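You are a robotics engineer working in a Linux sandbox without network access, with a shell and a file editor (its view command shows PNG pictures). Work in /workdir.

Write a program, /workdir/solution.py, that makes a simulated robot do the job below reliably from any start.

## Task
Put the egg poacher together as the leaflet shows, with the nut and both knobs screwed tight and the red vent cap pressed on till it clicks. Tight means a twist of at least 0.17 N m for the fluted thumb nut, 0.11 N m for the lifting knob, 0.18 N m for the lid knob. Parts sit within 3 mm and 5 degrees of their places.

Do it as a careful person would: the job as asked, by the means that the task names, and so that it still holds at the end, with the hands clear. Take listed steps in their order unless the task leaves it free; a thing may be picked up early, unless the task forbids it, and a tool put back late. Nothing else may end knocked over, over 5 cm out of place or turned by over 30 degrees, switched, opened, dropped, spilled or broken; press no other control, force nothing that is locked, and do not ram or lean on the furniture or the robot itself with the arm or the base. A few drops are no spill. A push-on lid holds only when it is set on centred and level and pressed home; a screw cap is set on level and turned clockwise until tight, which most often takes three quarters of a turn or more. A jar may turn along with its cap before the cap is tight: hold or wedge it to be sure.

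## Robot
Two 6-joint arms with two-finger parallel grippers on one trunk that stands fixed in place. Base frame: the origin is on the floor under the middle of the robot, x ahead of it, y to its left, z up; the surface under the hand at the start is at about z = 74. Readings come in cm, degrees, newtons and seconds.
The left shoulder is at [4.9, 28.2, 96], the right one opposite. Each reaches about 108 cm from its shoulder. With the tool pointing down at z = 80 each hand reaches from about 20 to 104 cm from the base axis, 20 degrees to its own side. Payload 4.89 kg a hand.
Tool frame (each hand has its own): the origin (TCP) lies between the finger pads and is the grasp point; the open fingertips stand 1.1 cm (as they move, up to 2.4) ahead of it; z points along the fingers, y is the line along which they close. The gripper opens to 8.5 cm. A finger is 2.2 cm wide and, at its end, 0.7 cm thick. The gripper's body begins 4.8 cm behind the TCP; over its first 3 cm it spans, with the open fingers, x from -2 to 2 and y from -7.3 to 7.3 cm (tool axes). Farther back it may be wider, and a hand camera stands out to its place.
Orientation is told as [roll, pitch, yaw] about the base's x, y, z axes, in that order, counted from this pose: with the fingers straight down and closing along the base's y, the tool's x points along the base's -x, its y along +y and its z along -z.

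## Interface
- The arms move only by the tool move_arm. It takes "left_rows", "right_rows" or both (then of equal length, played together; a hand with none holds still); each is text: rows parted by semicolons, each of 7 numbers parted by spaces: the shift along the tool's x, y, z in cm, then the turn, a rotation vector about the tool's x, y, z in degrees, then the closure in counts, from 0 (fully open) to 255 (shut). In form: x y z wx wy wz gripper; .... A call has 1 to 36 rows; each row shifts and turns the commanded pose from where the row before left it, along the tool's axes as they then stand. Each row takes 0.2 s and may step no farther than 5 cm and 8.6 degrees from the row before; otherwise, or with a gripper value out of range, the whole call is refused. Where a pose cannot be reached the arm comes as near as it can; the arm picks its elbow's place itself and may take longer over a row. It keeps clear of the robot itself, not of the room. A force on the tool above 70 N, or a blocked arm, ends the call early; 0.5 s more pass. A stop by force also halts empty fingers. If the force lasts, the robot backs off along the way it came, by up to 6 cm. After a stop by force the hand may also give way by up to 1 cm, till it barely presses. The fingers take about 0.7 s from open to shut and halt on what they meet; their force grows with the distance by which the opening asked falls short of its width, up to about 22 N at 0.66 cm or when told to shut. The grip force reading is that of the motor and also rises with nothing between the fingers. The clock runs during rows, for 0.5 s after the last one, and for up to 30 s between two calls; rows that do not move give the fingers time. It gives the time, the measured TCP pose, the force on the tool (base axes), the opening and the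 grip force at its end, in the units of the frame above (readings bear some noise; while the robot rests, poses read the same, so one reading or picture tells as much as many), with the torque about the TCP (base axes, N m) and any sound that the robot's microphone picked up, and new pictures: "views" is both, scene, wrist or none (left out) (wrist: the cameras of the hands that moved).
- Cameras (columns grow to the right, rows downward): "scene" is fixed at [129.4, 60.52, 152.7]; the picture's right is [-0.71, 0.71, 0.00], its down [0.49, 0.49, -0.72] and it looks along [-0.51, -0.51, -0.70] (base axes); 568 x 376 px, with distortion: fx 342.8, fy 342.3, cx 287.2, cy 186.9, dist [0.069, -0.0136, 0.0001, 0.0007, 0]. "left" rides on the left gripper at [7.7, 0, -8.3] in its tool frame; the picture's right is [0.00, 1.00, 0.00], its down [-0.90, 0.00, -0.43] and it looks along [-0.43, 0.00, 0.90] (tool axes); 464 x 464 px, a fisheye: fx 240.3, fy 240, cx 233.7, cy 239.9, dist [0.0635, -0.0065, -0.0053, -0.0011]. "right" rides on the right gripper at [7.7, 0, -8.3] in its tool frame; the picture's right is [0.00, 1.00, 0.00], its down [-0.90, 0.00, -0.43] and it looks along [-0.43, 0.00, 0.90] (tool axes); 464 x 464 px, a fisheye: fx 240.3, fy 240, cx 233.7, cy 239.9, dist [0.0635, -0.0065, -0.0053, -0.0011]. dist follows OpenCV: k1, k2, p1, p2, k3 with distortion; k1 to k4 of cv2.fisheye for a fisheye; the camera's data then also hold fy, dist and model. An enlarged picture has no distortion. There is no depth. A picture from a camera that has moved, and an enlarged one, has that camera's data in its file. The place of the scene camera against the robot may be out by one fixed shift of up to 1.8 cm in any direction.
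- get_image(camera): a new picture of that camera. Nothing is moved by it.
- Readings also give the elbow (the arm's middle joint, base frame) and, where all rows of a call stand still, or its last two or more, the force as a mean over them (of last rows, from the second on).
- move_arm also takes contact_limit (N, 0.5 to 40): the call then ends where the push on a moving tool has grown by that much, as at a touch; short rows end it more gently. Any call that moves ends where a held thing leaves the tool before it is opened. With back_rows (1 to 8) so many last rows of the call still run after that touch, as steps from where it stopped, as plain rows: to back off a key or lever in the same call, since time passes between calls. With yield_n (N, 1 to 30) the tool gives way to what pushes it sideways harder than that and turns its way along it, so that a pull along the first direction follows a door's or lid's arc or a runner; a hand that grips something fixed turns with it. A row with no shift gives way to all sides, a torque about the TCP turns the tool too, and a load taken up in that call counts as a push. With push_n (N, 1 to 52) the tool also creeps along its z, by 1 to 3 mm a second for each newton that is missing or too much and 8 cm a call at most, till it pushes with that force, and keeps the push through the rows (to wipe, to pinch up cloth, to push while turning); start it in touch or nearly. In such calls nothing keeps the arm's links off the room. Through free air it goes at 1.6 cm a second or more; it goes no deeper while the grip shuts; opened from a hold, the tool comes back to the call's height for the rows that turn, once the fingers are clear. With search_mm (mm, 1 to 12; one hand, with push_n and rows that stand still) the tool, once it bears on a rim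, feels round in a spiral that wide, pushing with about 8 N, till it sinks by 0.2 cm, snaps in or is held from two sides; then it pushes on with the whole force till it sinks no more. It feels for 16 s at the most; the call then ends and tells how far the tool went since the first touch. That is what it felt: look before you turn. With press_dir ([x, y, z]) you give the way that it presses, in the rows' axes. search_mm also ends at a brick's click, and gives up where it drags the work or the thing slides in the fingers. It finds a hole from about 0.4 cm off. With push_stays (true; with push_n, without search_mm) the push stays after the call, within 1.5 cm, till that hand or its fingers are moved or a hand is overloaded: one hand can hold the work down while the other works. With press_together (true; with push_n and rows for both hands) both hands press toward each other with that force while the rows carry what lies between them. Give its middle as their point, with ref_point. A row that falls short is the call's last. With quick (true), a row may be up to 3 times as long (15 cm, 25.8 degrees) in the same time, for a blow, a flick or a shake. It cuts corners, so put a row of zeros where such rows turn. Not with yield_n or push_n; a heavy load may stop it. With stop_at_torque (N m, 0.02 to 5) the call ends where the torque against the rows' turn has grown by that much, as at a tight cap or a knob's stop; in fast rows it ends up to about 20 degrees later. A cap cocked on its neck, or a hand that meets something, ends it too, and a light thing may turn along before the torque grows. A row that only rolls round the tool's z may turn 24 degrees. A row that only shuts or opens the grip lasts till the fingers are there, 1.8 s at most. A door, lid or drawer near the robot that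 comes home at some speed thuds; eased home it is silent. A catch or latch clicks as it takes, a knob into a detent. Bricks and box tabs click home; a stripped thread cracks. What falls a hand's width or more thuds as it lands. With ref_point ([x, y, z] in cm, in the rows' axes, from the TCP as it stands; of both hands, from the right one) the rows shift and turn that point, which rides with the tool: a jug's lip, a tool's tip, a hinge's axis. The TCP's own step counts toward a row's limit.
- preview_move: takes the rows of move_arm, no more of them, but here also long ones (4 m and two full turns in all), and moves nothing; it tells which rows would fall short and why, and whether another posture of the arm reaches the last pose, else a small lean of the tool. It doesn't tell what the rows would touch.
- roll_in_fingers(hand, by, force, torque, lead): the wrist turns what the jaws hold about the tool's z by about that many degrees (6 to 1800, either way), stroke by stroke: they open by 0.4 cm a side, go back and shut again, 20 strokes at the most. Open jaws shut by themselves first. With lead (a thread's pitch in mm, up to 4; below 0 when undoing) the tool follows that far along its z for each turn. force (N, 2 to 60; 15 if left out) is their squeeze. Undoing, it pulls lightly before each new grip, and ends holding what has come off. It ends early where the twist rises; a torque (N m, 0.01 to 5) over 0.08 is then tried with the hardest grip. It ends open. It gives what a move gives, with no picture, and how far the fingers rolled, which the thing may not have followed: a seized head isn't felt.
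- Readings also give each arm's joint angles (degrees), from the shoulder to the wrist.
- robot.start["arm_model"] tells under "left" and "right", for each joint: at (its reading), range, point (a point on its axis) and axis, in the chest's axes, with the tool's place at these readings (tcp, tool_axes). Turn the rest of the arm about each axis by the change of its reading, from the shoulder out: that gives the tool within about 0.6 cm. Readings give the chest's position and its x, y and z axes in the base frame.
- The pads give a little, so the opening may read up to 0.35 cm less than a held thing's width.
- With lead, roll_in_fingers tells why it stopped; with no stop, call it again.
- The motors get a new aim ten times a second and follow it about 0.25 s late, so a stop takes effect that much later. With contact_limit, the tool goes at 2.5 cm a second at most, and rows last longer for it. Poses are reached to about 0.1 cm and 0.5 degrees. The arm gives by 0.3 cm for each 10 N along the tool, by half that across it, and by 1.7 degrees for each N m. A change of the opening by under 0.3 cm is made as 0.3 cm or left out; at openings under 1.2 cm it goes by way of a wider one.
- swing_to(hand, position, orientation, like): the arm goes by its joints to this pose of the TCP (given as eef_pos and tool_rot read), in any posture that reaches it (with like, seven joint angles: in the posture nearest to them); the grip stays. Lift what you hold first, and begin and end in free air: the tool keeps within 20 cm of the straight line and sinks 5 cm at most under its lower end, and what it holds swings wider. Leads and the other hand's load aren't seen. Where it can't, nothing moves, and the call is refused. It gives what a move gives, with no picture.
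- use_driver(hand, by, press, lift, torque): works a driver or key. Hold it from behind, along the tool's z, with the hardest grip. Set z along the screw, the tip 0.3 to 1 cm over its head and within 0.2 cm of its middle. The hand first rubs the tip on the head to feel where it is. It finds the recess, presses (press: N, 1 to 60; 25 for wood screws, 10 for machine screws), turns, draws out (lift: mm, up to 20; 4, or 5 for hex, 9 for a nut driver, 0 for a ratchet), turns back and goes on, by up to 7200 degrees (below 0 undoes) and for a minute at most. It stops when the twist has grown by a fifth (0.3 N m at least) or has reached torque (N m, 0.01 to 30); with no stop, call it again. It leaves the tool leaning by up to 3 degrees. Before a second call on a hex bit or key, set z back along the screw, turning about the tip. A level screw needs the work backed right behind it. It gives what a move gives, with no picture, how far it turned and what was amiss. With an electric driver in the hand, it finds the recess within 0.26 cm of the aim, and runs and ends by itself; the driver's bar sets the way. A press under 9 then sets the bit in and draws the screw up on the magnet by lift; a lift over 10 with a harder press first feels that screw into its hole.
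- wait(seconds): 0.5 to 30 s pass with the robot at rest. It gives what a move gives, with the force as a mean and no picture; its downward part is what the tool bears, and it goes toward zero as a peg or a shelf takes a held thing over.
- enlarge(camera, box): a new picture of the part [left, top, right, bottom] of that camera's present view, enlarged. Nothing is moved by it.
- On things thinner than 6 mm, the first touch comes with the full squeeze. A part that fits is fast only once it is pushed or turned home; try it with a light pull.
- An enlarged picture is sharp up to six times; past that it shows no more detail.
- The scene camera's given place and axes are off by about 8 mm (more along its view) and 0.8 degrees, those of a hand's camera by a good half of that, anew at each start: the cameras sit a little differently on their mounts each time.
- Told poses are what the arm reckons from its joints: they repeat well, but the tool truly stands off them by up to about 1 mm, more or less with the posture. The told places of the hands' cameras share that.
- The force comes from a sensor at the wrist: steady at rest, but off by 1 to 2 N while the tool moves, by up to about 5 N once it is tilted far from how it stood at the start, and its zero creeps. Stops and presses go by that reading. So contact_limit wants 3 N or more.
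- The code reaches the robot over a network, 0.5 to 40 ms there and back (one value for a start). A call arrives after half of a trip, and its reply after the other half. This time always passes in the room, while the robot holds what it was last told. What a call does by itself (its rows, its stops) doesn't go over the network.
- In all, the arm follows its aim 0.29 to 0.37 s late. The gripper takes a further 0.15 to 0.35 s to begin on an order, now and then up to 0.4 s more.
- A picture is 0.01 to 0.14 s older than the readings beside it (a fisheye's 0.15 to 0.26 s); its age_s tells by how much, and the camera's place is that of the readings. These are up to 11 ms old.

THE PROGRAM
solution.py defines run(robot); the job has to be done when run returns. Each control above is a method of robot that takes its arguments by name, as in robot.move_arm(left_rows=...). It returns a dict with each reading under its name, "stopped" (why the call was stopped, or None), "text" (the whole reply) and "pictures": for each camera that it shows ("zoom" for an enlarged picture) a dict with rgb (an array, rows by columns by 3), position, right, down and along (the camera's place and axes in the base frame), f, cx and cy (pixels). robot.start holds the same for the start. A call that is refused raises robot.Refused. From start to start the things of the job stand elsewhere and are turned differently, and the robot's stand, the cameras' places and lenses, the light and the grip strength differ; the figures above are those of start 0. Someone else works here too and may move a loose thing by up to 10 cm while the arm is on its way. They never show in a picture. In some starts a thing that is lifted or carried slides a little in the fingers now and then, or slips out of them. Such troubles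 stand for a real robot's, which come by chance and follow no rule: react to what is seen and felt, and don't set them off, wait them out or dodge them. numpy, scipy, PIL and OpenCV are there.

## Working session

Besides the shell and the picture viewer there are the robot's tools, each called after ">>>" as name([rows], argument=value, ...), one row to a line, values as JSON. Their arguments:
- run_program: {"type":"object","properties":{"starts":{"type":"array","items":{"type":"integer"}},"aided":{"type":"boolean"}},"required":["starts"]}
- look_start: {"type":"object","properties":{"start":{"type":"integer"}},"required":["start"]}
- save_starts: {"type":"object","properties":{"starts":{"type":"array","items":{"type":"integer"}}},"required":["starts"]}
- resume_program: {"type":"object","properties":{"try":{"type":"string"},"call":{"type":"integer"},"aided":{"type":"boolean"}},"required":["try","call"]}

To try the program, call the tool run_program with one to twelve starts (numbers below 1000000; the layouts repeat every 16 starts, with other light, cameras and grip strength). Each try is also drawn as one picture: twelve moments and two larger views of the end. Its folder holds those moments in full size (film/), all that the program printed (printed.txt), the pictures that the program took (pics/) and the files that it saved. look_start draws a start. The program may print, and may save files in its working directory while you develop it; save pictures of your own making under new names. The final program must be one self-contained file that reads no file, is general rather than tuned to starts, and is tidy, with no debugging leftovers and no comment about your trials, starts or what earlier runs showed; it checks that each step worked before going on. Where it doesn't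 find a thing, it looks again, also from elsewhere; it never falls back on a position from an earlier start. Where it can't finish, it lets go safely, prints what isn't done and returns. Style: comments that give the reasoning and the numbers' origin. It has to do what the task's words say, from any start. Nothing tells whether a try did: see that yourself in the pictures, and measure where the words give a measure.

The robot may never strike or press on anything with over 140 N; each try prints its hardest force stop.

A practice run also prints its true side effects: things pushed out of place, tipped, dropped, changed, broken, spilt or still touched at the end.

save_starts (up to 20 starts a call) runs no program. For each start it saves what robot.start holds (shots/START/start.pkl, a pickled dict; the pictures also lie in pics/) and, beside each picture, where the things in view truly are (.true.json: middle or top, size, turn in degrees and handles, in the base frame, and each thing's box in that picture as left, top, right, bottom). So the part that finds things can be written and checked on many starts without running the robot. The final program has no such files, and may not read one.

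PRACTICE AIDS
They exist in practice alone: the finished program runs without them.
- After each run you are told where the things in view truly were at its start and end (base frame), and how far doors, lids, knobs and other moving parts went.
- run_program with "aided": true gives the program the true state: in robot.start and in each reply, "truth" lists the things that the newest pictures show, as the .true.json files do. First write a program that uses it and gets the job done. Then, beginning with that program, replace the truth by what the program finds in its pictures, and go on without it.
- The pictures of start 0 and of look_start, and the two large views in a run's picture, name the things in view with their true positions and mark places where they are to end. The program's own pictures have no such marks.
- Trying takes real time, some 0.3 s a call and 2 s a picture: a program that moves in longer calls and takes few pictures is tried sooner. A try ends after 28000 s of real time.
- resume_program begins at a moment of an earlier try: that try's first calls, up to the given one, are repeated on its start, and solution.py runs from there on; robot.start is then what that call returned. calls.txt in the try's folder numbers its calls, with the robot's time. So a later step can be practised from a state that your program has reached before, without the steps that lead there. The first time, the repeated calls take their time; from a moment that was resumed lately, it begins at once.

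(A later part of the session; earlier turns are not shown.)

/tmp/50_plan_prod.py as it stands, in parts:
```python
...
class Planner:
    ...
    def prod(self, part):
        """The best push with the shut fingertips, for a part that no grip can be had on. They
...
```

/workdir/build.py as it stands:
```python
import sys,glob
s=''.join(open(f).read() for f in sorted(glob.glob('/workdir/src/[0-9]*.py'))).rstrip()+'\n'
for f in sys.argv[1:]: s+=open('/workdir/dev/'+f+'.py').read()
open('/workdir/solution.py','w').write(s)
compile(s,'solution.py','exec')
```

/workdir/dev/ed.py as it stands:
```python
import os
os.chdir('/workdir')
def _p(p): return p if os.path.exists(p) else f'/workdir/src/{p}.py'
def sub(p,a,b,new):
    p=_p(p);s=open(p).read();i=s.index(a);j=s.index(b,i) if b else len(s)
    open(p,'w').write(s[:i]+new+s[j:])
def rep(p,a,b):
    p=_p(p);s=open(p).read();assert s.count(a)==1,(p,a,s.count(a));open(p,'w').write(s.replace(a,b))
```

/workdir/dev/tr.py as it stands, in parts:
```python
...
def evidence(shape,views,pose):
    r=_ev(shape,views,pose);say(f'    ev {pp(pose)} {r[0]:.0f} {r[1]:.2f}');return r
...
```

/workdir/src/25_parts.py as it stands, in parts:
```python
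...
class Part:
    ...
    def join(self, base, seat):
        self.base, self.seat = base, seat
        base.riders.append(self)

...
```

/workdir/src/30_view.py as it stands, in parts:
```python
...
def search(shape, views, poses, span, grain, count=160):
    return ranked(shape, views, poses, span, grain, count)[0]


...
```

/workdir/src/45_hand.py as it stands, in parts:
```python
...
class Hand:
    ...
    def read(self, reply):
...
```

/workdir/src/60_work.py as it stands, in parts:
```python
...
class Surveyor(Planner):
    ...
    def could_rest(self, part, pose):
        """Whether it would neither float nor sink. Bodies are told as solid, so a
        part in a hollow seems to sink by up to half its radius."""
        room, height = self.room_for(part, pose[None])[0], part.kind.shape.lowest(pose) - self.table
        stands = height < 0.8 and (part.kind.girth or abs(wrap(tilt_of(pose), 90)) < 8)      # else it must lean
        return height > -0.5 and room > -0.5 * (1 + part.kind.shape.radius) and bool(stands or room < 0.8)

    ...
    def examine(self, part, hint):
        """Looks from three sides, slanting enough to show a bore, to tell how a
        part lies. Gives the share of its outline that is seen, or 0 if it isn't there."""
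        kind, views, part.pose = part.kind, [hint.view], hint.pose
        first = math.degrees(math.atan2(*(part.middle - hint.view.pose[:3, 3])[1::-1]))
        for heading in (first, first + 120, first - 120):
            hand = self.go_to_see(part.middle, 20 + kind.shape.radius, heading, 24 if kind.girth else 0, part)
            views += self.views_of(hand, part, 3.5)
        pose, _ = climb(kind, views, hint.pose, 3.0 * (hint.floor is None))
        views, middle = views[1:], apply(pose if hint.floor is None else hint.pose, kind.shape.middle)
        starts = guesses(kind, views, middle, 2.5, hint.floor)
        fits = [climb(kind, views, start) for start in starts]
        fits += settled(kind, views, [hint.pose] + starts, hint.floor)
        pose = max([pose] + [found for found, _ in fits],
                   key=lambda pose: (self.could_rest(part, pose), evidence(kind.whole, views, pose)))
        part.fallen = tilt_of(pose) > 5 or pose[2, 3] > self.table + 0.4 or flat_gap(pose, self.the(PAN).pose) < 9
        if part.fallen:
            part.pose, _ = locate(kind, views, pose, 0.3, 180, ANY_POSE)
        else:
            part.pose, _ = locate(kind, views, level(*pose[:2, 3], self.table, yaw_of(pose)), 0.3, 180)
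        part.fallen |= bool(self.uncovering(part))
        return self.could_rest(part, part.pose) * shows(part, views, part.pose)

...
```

>>> resume_program(try="064_start116", call=524)

```text
start 116: the program ran to its end; ended at 1207 s after 98 calls; force stops 0; side effects: none; picture: runs/065_start116/film.png
truly, at the start (base frame, cm): poacher pan middle [69.0, 7.8, 77.5], turned 90.0 degrees; pan handle middle [80.1, 32.7, 74.8], turned 71.0 degrees; three-armed trivet middle [44.6, 50.2, 76.9], turned 155.0 degrees; cup plate middle [42.7, -29.6, 74.9], turned -124.0 degrees; poaching cup middle [58.8, 26.3, 76.4], turned 134.0 degrees; poaching cup middle [69.1, 25.6, 76.4], turned 92.0 degrees; poaching cup middle [60.8, 41.1, 76.4], turned -98.0 degrees; poaching cup middle [74.4, 49.0, 76.4], turned 25.0 degrees; poacher lid middle [72.5, -19.5, 77.4], turned -30.0 degrees; finger guard middle [62.7, -10.5, 74.6], turned 63.0 degrees; fluted thumb nut middle [88.2, 9.7, 75.2], turned 10.0 degrees; lifting knob middle [66.6, 54.1, 75.2], turned 76.0 degrees; lid knob middle [69.6, -37.5, 75.5], turned -137.0 degrees; vent cap middle [88.5, 0.3, 74.8], turned -129.0 degrees; leaflet middle [40.8, 7.3, 87.3], turned 90.0 degrees
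truly, at the end (base frame, cm): poacher pan middle [69.1, 7.8, 77.5], turned 89.0 degrees; pan handle middle [69.3, 23.9, 79.4], turned 89.0 degrees; three-armed trivet middle [67.2, 5.0, 77.4], turned 89.0 degrees; cup plate middle [69.2, 4.9, 78.6], turned -91.0 degrees; poaching cup middle [72.8, 8.5, 77.8], turned 44.0 degrees; poaching cup middle [65.3, 1.5, 77.8], turned -138.0 degrees; poaching cup middle [65.5, 8.7, 77.8], turned 133.0 degrees; poaching cup middle [72.7, 1.2, 77.8], turned -45.0 degrees; poacher lid middle [69.2, 5.0, 83.7], turned 90.0 degrees; finger guard middle [69.2, 5.0, 85.8], turned 67.0 degrees; fluted thumb nut middle [69.2, 18.6, 81.4], turned 6.0 degrees; lifting knob middle [69.2, 5.0, 80.8], turned 61.0 degrees; lid knob middle [69.2, 5.0, 87.9], turned -108.0 degrees; vent cap middle [75.2, 5.0, 84.2], turned -130.0 degrees
assembled
```

```bash
cd /workdir && grep -A6 "STARTED\|LOWERED lid knob" runs/065_start116/log.txt | cut -c1-180 | head -14; sed -n 349,384p runs/064_start121/log.txt | cut -c1-170; cat src/35_find.py | sed -n 95,200p
```

```text
LOWERED lid knob left 0.58 push 1.4 (8s)
  #539 t1033.5 move_arm21 {'stop_at_torque': 0.12} r p[69.01 4.97 90.1] r[0.3 0.3 -131.3] F[5.8 3.1 1.7] T[0.08 0.02 0.05] op3.96 
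  #540 t1035.1 move_arm5  r p[68.93 4.93 90.21] r[0.4 0.4 -131.3] F[3.6 1.8 -2.0] T[0.09 -0.1 0.03] op3.96 
  #541 t1036.8 move_arm5  r p[68.91 4.91 90.36] r[0.4 0.2 -131.1] F[1.4 0.3 -4.4] T[-0.07 -0.02 0.01] op3.96 
  #542 t1038.2 move_arm4  r p[68.99 4.96 90.12] r[0.3 0.2 -131.1] F[3.8 1.9 -0.2] T[-0.02 0.07 -0.01] op3.96 
STARTED True (30s)
SCREW
  #543 t1039.1 move_arm1  r p[68.99 4.97 90.11] r[0.3 0.3 -131.1] F[3.7 2.0 -0.6] T[0.0 0.03 0.0] op3.96 
  #544 t1042.0 move_arm5  r p[69.02 4.98 90.07] r[0.2 0.1 -131.1] F[0.0 -0.1 -0.3] T[0.0 -0.01 0.01] op5.57 
  #545 t1046.0 move_arm17  r p[68.88 4.93 90.04] r[0.1 0.3 -171.2] F[0.6 -0.2 0.0] T[0.02 0.08 0.01] op5.57 
  #546 t1047.1 move_arm2  r p[68.96 4.99 90.04] r[0.3 -0.2 -171.2] F[0.6 -0.3 -0.3] T[0.03 0.08 0.01] op5.57 
  #547 t1048.1 move_arm2  r p[69.05 5.03 90.14] r[0.3 -0.2 -171.2] F[0.5 -0.2 -0.6] T[0.01 0.06 0.0] op5.57 
    ev (82.80 23.42 74.64 y-8.4 t49.9) -428 0.17
EXAMINED 0 (82.80 23.42 74.64 y-8.4 t49.9) fallen True (28s)
  #203 t449.7 move_arm21  l p[83.02 5.28 98.58] r[-0.1 -12.0 20.0] F[-0.3 0.0 -0.1] T[0.03 -0.04 -0.01] op8.53 
  #204 t449.7 get_image {'camera': 'left'}  
CLUES  (0s)
  #205 t453.6 move_arm16  l p[87.06 20.7 98.55] r[-0.2 -12.0 -49.9] F[0.0 0.4 -0.2] T[-0.01 0.01 -0.02] op8.53 
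  #206 t453.6 get_image {'camera': 'left'}  
CLUES [96.3 10.4 74.9]2.5:0.60 [93.1 14.1 81.6]2.5:0.60 (0s)
  #207 t453.6 enlarge {'camera': 'left', 'box': [197, 199, 276, 278]}  
hint (97.47 9.33 74.70 y-46.0 t90.4) 1.38 (1s)
  #208 t453.6 enlarge {'camera': 'left', 'box': [186, 189, 287, 290]}  
hint (94.56 12.60 79.15 y-18.2 t31.1) 1.23 (2s)
EXAMINE (97.47 9.33 74.70 y-46.0 t90.4)
  #209 t458.5 move_arm12  l p[95.83 15.3 83.88] r[0.1 -24.0 -78.7] F[0.7 0.7 0.1] T[-0.04 0.1 -0.06] op8.53 
  #210 t458.5 enlarge {'camera': 'left', 'box': [178, 183, 287, 292]}  
  #211 t459.8 move_arm3  l p[95.83 15.29 83.77] r[0.1 -24.0 -79.2] F[0.5 0.9 0.1] T[-0.05 0.07 -0.05] op8.53 
  #212 t459.8 enlarge {'camera': 'left', 'box': [179, 184, 288, 293]}  
  #213 t461.1 move_arm3  l p[95.82 15.29 83.77] r[0.1 -24.0 -79.2] F[0.3 0.9 0.0] T[-0.06 0.05 -0.04] op8.53 
  #214 t461.1 enlarge {'camera': 'left', 'box': [179, 184, 288, 293]}  
    ev (97.04 9.07 74.78 y-84.5 t95.4) 461 0.86
    ev (96.91 9.79 73.88 y-21.0 t0.3) 630 1.00
    ev (96.90 9.82 74.10 y19.0 t14.0) 555 0.93
    ev (97.01 9.03 74.80 y139.9 t100.4) 439 0.85
    ev (96.89 9.85 75.50 y165.7 t179.4) 295 0.74
    ev (96.98 9.20 74.77 y-74.1 t85.4) 378 0.79
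    ev (97.05 9.21 75.01 y-96.1 t105.8) 385 0.80
    ev (96.91 9.79 73.88 y-21.0 t0.3) 630 1.00
    ev (97.05 9.01 74.77 y100.7 t98.7) 464 0.87
    ev (96.76 10.66 74.76 y-81.1 t89.4) 19 0.62
    ev (97.65 10.49 75.17 y-166.9 t91.5) 647 0.66
    ev (95.97 10.01 75.25 y7.0 t89.8) 565 0.64
see examine vent cap (97.66 10.44 75.13 y-166.5 t90.7) moved [0.03 0.06 0.00 -0.34 -0.87 -0.01] share 0.62
    ev (97.66 10.44 75.13 y-166.5 t90.7) 605 0.64
EXAMINED 0.635777866260873 (97.66 10.44 75.13 y-166.5 t90.7) fallen True (24s)
FOUND (97.66 10.44 75.13 y-166.5 t90.7) (117s)
TROUBLE in stand : no way was found to move the vent cap
        height, turns = stencils(kind)
        own, around = np.float32(self.patches(kind, height, fallen))
        scores = np.array([cv2.filter2D(own, -1, cover, borderType=cv2.BORDER_CONSTANT)
                           * cv2.filter2D(around, -1, band, borderType=cv2.BORDER_CONSTANT)
                           for _, cover, band in turns])
        best, found = scores.max(0), []
        for _ in range(count):
            row, col = np.unravel_index(best.argmax(), best.shape)
            pose = shift(self.xs[col], self.ys[row], self.table) @ turns[scores[:, row, col].argmax()][0]
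            found.append(Sighting(float(best[row, col]), kind, pose))
            cv2.circle(best, (int(col), int(row)), round(max(1.5 * kind.shape.radius, 3) / CELL), 0, -1)
        return found


def locate(kind, views, pose, span, sweep=0.0, leeway=UPRIGHT):
    """Fits a part that lies within span cm and sweep degrees of pose."""
    shape, leeway = kind.shape, leeway if kind.period or tilt_of(pose) > 45 else leeway[:, :-1]
    grain = max(span / 14, shape.radius / 45)
    # Long or three-armed things meet no edge until their turn is nearly right.
    turns = np.arange(-12, 13, 3) if sweep and kind in (HANDLE, TRIVET, PLATE, HANDLED_PAN, FILLED_PLATE) else [0]
    found = search(shape, views, [pose @ about_middle(kind, a) for a in turns], span, grain)
    # Where little of the part shows, the search may be misled by what stands around it.
    searched, kept = fit(shape, views, found, leeway), fit(shape, views, pose, leeway)
    pose, share = searched if searched[1] > kept[1] + 0.03 else kept
    if grain > 0.15:         # so coarse a search may have laid one edge of a rim on the other
        finer = fit(shape, views, search(shape, views, [pose], 0.45, 0.05), leeway, (3, 2.5))
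        pose, share = finer if finer[1] > share else (pose, share)
    if not (sweep > 12 and kind.period):
        return pose, share
    if kind is HANDLE:      # only its holes tell its two ends apart
        turned = [pose @ about_middle(kind, 180)] * (sweep >= 180)
    else:
        half = min(sweep, kind.period / 2)
        sectors = np.array_split(np.linspace(-half, half, math.ceil(half) + 1), math.ceil(half / 20))
        fine = shape.radius / 70
        turned = [search(kind.marks, views, [pose @ turn(z=a) for a in sector], fine, fine, 80) for sector in sectors]
    fits = [(pose, share)] + [fit(shape, views, p, leeway) for p in turned]
    return max(fits, key=lambda result: result[1] + agreement(kind.marks, views, result[0]))


def identify(kind, view, pose):
    """Fits a sighting in a picture whose camera may be uncalibrated."""
    pose = search(kind.shape, [view], near_and_far(view, pose), 1.5, max(0.1, kind.shape.radius / 45), 80)
    return locate(kind, [view], pose, 0.8, 180, ANY_HEIGHT)


def attitudes(kind):
    """The turns about its middle in which a part may land. A wide one falls flat or onto something,
    the handle also on its side; a small one may lie any way up, and its spin hardly shows."""
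    tilts = range(0, 181, 30) if kind.girth else (0, 15, 30, 45)
    spins = [0] if kind.girth or kind is LID else range(0, min(kind.period, 180), 6)
    turns = [kind.shape.about_middle(z=spin) @ kind.shape.about_middle(x=90) for spin in spins if kind is HANDLE]
    for tilt, spin in itertools.product(tilts, spins):
        for way in np.linspace(0, 2 * np.pi, max(1, round(16 * math.sin(math.radians(tilt)))), endpoint=False):
            tipped = kind.shape.about_middle(tilt * math.cos(way), tilt * math.sin(way))
            turns.append(tipped @ kind.shape.about_middle(z=spin))
    return turns


def coarse_grain(kind):
    return float(np.clip(kind.shape.radius / 8, 0.15, 0.5))


def guesses(kind, views, middle, span, floor):
    """The attitudes and places near middle that best match the pictures; those in which the part can rest
    by itself are always among them. floor is the level on which it rests, or None if not known."""
    def best(turns):
        poses = [shift(*middle - kind.shape.middle) @ attitude for attitude in turns]
        if floor is not None:
            poses = [kind.shape.resting(pose, floor) for pose in poses]
        return ranked(kind.whole, views, poses, span, coarse_grain(kind), 80) if poses else []

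    found = best(attitudes(kind))
    steady = [next(pose for pose in found if abs(tilt_of(pose) - tilt) < 1) for tilt in [0] + [90] * (kind is HANDLE)]
    lying = best([turn(z=way) @ kind.shape.about_middle(y=tilt)
                  for tilt in SIDE_TILTS.get(kind, ()) for way in range(0, 360, 20)])
    return found[:6 if kind.girth else 3] + steady + lying[:4]


def settled(kind, views, poses, floor):
    """Fits of a wide part that lies flat on a known floor, from those of poses that do. Held
    to the level, it can't tilt away to meet the wrong edges."""
    flat = [pose for pose in poses if abs(wrap(tilt_of(pose), 90)) < 1 and floor is not None and not kind.girth]
    return [locate(kind, views, kind.shape.resting(pose, floor), 1.0, 180, on_the_level(pose)) for pose in flat]


def climb(kind, views, pose, far=0.0):
    """Fits a part in any attitude: finds its distance from the first camera to within
    far cm, and then follows the edges uphill in ever smaller steps of height and turn."""
    shape, grain = kind.whole, coarse_grain(kind)
    poses = near_and_far(views[0], pose, np.arange(-far, far + 0.1, 2 * grain))
    pose = search(shape, views, poses, 2 * grain, grain, 80)
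    for step in np.maximum(grain * np.array([1, 1, 0.7, 0.7, 0.5, 0.3, 0.2]), 0.06):
        turns = np.vstack([np.eye(3), -np.eye(3)]) * math.degrees(1.5 * step / shape.radius)
        poses = [raised(pose, z) for z in (0, step, -step)] + [pose @ shape.about_middle(*t) for t in turns]
        pose = search(shape, views, poses, 2 * step, step, 80)
    return fit(shape, views, pose, ANY_POSE)


def find_leaflet(views, table):
    """The leaflet stands between the arms and faces away from the robot."""
    poses = [level(x, y, table, yaw) for x in range(30, 85, 12) for y in range(-24, 37, 12) for yaw in (-6, 0, 6)]
    pose = search(LEAFLET.shape, views, poses, 9, 1.0, 60)
    return search(LEAFLET.shape, views, [pose @ turn(z=a) for a in range(-6, 7)], 2, 0.4)
```

```bash
cd /workdir && grep -n -A32 "^def evidence" src/30_view.py; grep -c "EXAMINED" runs/0[3-6]*/log.txt | grep -v ":0" | wc -l
```

```text
199:def evidence(shape, views, pose):
200-    """The length of outline that lies on edges, less the length that doesn't, and
201-    their share: of two poses that both fit, this prefers the one that explains more.
202-    The bore counts threefold, since it alone tells a part's foot from its top."""
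203-    met, weights = [np.zeros(1)], [np.ones(1)]
204-    for view in views:
205-        # Views from different postures disagree by up to a millimetre.
206-        points, uv, normals = view.outline(shape, fit(shape, [view], pose, np.eye(6, 3) * 0.1, (5, 3))[0], 9999)
207-        if len(points):
208-            offset, strength = view.edges_near(uv, normals, 2.5)
209-            met.append(np.clip(2 * strength / EDGE - 0.6, 0, 1) * (abs(offset) < 1.5))
210-            weights.append(1 + 2 * (np.hypot(points[:, 0], points[:, 1]) < 0.6))
211-    met, weights = np.concatenate(met), np.concatenate(weights)
212-    return float(weights @ (2 * met - 1)), float(met.mean())
213-
214-
215-def near_and_far(view, pose, distances=(0, -0.8, 0.8, -1.6, 1.6, -2.4, 2.4)):
216-    """The pose moved along the line of sight; if not told, by as much as a
217-    camera may be out along its view before it is calibrated."""
218-    way = pose[:3, 3] - view.pose[:3, 3]
219-    return [shift(*(way * far / np.linalg.norm(way))) @ pose for far in distances]
220-
221-
222-def fit_mount(shape, views, pose):
223-    """Finds the camera's error on its mount from several views of one part
224-    that stood still. Gives the mount, the part's pose and the share on edges."""
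225-    # The stated errors of a hand camera, which are larger along its view.
226-    sigma = np.r_[ANY_HEIGHT.diagonal(), 0.5, 0.5, 1.5, 0.6, 0.6, 0.6]
227-    # Each view is first fitted alone, since the error moves it by many pixels.
228-    own = [fit(shape, [v], search(shape, [v], near_and_far(v, pose), 2.0, 0.1), ANY_POSE) for v in views]
229-    seen = [inv(v.pose) @ p for v, (p, _) in zip(views, own)]
230-    mount, strayed = np.eye(4), np.zeros(12)
231-    for _ in range(4):
46
```

```bash
cd /workdir && cat > dev/ev1.py <<'E'
import glob,re
for f in sorted(glob.glob('runs/0[3-6]*/log.txt')):
    L=open(f).read().split('\n');ev=[];kind=None
    for i,l in enumerate(L):
        if l.startswith('FIND '): kind=l[5:]
        if l.startswith('EXAMINE '): ev=[]
        m=re.match(r'    ev (\(.*\)) (-?\d+) ([\d.]+)',l)
        if m: ev.append((m[1],float(m[2]),float(m[3])))
        if l.startswith('see examine') and len(ev)>3:
            a=max(ev,key=lambda e:e[1]);b=max(ev,key=lambda e:e[1]*e[2] if e[1]>0 else e[1])
            ta,tb=[float(re.search(r't([\d.]+)',x[0])[1]) for x in (a,b)]
            if a is not b and abs(ta-tb)>20 and a[1]>0:
                nxt=[x for x in L[i+1:i+400] if x.startswith(('TROUBLE','FOUND','TAKE','PUT'))][:4]
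                print(f,i,kind,'\n   A',a,'\n   B',b,'\n   ',l[:70],'\n   ',' | '.join(x[:60] for x in nxt))
            ev=[]
E
python3 dev/ev1.py | cut -c1-260 | head -90
```

```text
runs/061_start113/log.txt 2323 nut 
   A ('(52.96 50.05 74.69 y0.3 t41.8)', 148.0, 0.49) 
   B ('(52.11 52.08 76.31 y176.4 t147.5)', 147.0, 0.94) 
    see examine nut (52.95 50.06 74.69 y-17.3 t42.1) moved [-0.01 0.01 0.0 
    
runs/061_start113/log.txt 3382 nut 
   A ('(55.93 19.97 74.25 y-6.4 t43.0)', 192.0, 0.82) 
   B ('(57.45 19.26 76.33 y-91.4 t148.9)', 170.0, 0.96) 
    see examine nut (56.58 21.19 74.35 y-21.0 t35.8) moved [-0.01 0.02 0.0 
    TROUBLE in examine : a move was refused: row 1 steps farther
runs/062_start113/log.txt 215 nut 
   A ('(70.59 46.68 74.52 y14.0 t44.0)', 209.0, 0.58) 
   B ('(70.98 48.51 76.45 y89.7 t150.6)', 141.0, 0.87) 
    see examine nut (69.55 45.15 74.64 y32.7 t44.2) moved [-0.04 -0.06 -0. 
    TROUBLE in find_again : the nut was not found again
runs/064_start121/log.txt 379 vent cap 
   A ('(97.65 10.49 75.17 y-166.9 t91.5)', 647.0, 0.66) 
   B ('(96.91 9.79 73.88 y-21.0 t0.3)', 630.0, 1.0) 
    see examine vent cap (97.66 10.44 75.13 y-166.5 t90.7) moved [0.03 0.0 
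    FOUND (97.66 10.44 75.13 y-166.5 t90.7) (117s) | TROUBLE in stand : no way was found to move the vent cap | FOUND (95.98 10.09 74.75 y5.3 t89.6) (99s) | TROUBLE in stand : no way was found to move the vent cap
runs/064_start121/log.txt 465 vent cap 
   A ('(95.97 10.14 74.85 y5.7 t90.1)', 664.0, 0.65) 
   B ('(96.91 9.77 73.90 y-16.5 t1.0)', 623.0, 1.0) 
    see examine vent cap (95.98 10.09 74.75 y5.3 t89.6) moved [0.09 -0.06  
    FOUND (95.98 10.09 74.75 y5.3 t89.6) (99s) | TROUBLE in stand : no way was found to move the vent cap | FOUND (96.88 9.96 74.05 y1.8 t0.0) (103s) | TAKE handle (72.18 -3.89 74.05 y-89.5 t0.0) left lean 32 cos
```

```bash
cd /workdir && grep -l "refused" runs/0[3-6]*/log.txt runs/0[3-6]*/printed.txt; grep -n -B6 "a move was refused" runs/061_start113/log.txt | cut -c1-250 | head -30; grep -h "TROUBLE" runs/064*/log.txt | sed 's/[0-9]//g' | sort | uniq -c | sort -rn | head -30
```

```text
runs/061_start113/log.txt
runs/062_start113/log.txt
runs/064_start118/log.txt
runs/064_start120/log.txt
runs/046_start107/printed.txt
327-    ev (66.96 24.71 74.31 y4.0 t41.4) -595 0.12
328-EXAMINED False (66.96 24.71 74.31 y4.0 t41.4) fallen True (19s)
329-EXAMINE (34.05 24.76 76.32 y-153.2 t119.6)
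330-  #293 t657.1 move_arm16  l p[35.09 31.55 85.12] r[-0.1 -23.8 -100.3] F[0.8 1.8 -0.3] T[-0.24 0.1 -0.02] op8.53 
331-  #294 t657.1 enlarge {'camera': 'left', 'box': [183, 191, 296, 304]}  
332-  #295 t659.6 move_arm36  l p[27.96 30.03 91.74] r[-9.4 -18.3 -72.4] F[0.6 2.2 -0.2] T[-0.29 0.08 0.0] op8.53 left hand out of reach, approached as far as the arm can: row 7 (row 7: the arm would meet the robot's body; short by 1.7 cm and 5.0 deg
333:TROUBLE in examine : a move was refused: row 1 steps farther than a row can; nothing moved
--
3138-EXAMINE (20.05 -18.65 75.33 y67.0 t89.8)
3139-  #1404 t4016.5 move_arm17  l p[19.4 -14.07 84.77] r[0.2 -24.0 -88.4] F[1.3 2.1 -0.2] T[-0.29 0.16 -0.08] op8.53 stops so far: 1, the hardest at 95 N
3140-  #1405 t4016.5 enlarge {'camera': 'left', 'box': [183, 193, 293, 303]}  
3141-  #1406 t4017.9 move_arm3  l p[19.4 -14.07 84.77] r[0.2 -24.0 -88.4] F[1.0 1.9 0.0] T[-0.24 0.12 -0.06] op8.53 stops so far: 1, the hardest at 95 N
3142-  #1407 t4017.9 enlarge {'camera': 'left', 'box': [183, 193, 293, 303]}  
3143-  #1408 t4025.0 move_arm36  l p[14.25 -15.59 100.77] r[-3.6 -0.6 9.9] F[0.8 1.1 -0.2] T[-0.13 0.13 -0.01] op8.53 left hand out of reach, approached as far as the arm can: row 30 (row 30: the arm would meet the other arm; short by 1.7 cm and 5.0 
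3144:TROUBLE in examine : a move was refused: row 1 steps farther than a row can; nothing moved
--
3452-    ev (67.15 19.97 73.97 y-10.8 t5.2) -775 0.05
3453-see examine nut (67.78 20.42 76.04 y-5.7 t116.9) moved [0.08 0.18 0.01 1.13 0.35 -0.11] share 0.16
3454-    ev (67.78 20.42 76.04 y-5.7 t116.9) -724 0.17
3455-EXAMINED False (67.78 20.42 76.04 y-5.7 t116.9) fallen True (14s)
3456-EXAMINE (31.69 4.23 74.30 y-0.0 t54.8)
3457-  #1527 t4350.0 move_arm36  l p[12.82 16.13 90.73] r[4.6 -17.4 -82.1] F[1.8 1.7 -0.7] T[-0.25 0.22 -0.08] op8.53 left hand out of reach, approached as far as the arm can: row 31 (row 31: the arm would meet the robot's body; short by 1.3 cm and 1
3458:TROUBLE in examine : a move was refused: row 1 steps farther than a row can; nothing moved
--
3915-    ev (42.29 -19.47 74.04 y22.4 t6.5) -664 0.10
3916-see examine nut (41.84 -18.24 74.87 y-74.9 t87.9) moved [-0.00 -0.01 0.00 -0.20 -0.00 0.00] share 0.24
3917-    ev (41.84 -18.24 74.87 y-74.9 t87.9) -385 0.24
3918-EXAMINED False (41.84 -18.24 74.87 y-74.9 t87.9) fallen True (16s)
3919-EXAMINE (45.82 -80.82 75.26 y0.0 t86.2)
3920-  #1704 t4863.6 move_arm36  r p[27.06 -25.15 89.15] r[4.1 -18.9 -21.5] F[-1.9 -3.0 -0.3] T[0.46 -0.31 0.16] op8.53 right hand out of reach, approached as far as the arm can: row 6 (row 6: the arm would meet the robot's body; short by 1.2 cm and 
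     24 TROUBLE in put_down : something lies on the spot
     13 TROUBLE in stand : no way was found to move the lifting knob
      8 TROUBLE in turn_pan : the handle was not gripped
      7 TROUBLE in put_down : the right arm was stopped: stopped in row  (right hand): the force on the tool passed its limit at  N (the readings are from after the stop); the commanded pose is now the measured one
      7 TROUBLE in find_again : the lid knob was not found again
      4 TROUBLE in take : the lid knob is not where it was
      4 TROUBLE in insert : the trivet has slid in the fingers
      4 TROUBLE in insert : the lid is not where it was
      3 TROUBLE in take : the cup has slipped out of the fingers
      2 TROUBLE in stand : no way was found to move the vent cap
      2 TROUBLE in put_down : the lid knob has slipped out of the fingers
      2 TROUBLE in insert : the cup has slipped out of the fingers
      2 TROUBLE in insert : the cup has slid in the fingers
      2 TROUBLE in examine : a move was refused: row  steps farther than a row can; nothing moved
      1 TROUBLE in take : the trivet has slipped out of the fingers
      1 TROUBLE in take : the plate is not where it was
      1 TROUBLE in take : the plate has slipped out of the fingers
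      1 TROUBLE in take : the handle is not where it was
      1 TROUBLE in take : the handle has slipped out of the fingers
      1 TROUBLE in put_down : the right arm was stopped: stopped in row  (right hand): the held thing left the tool; the commanded pose is now the measured one
      1 TROUBLE in lower : the lid knob has slipped out of the fingers
      1 TROUBLE in insert : the plate is not where it was
      1 TROUBLE in insert : the plate has slid in the fingers
      1 TROUBLE in insert : the handle has slid in the fingers
```

```bash
cd /workdir && python3 - <<'E'
exec(open('/workdir/dev/ed.py').read())
rep('60_work','''key=lambda pose: (self.could_rest(part, pose), evidence(kind.whole, views, pose)))''','''key=lambda pose: (self.could_rest(part, pose), math.prod(evidence(kind.whole, views, pose))))''')
E
python3 build.py hook st tr
```

```text
(no output)
```

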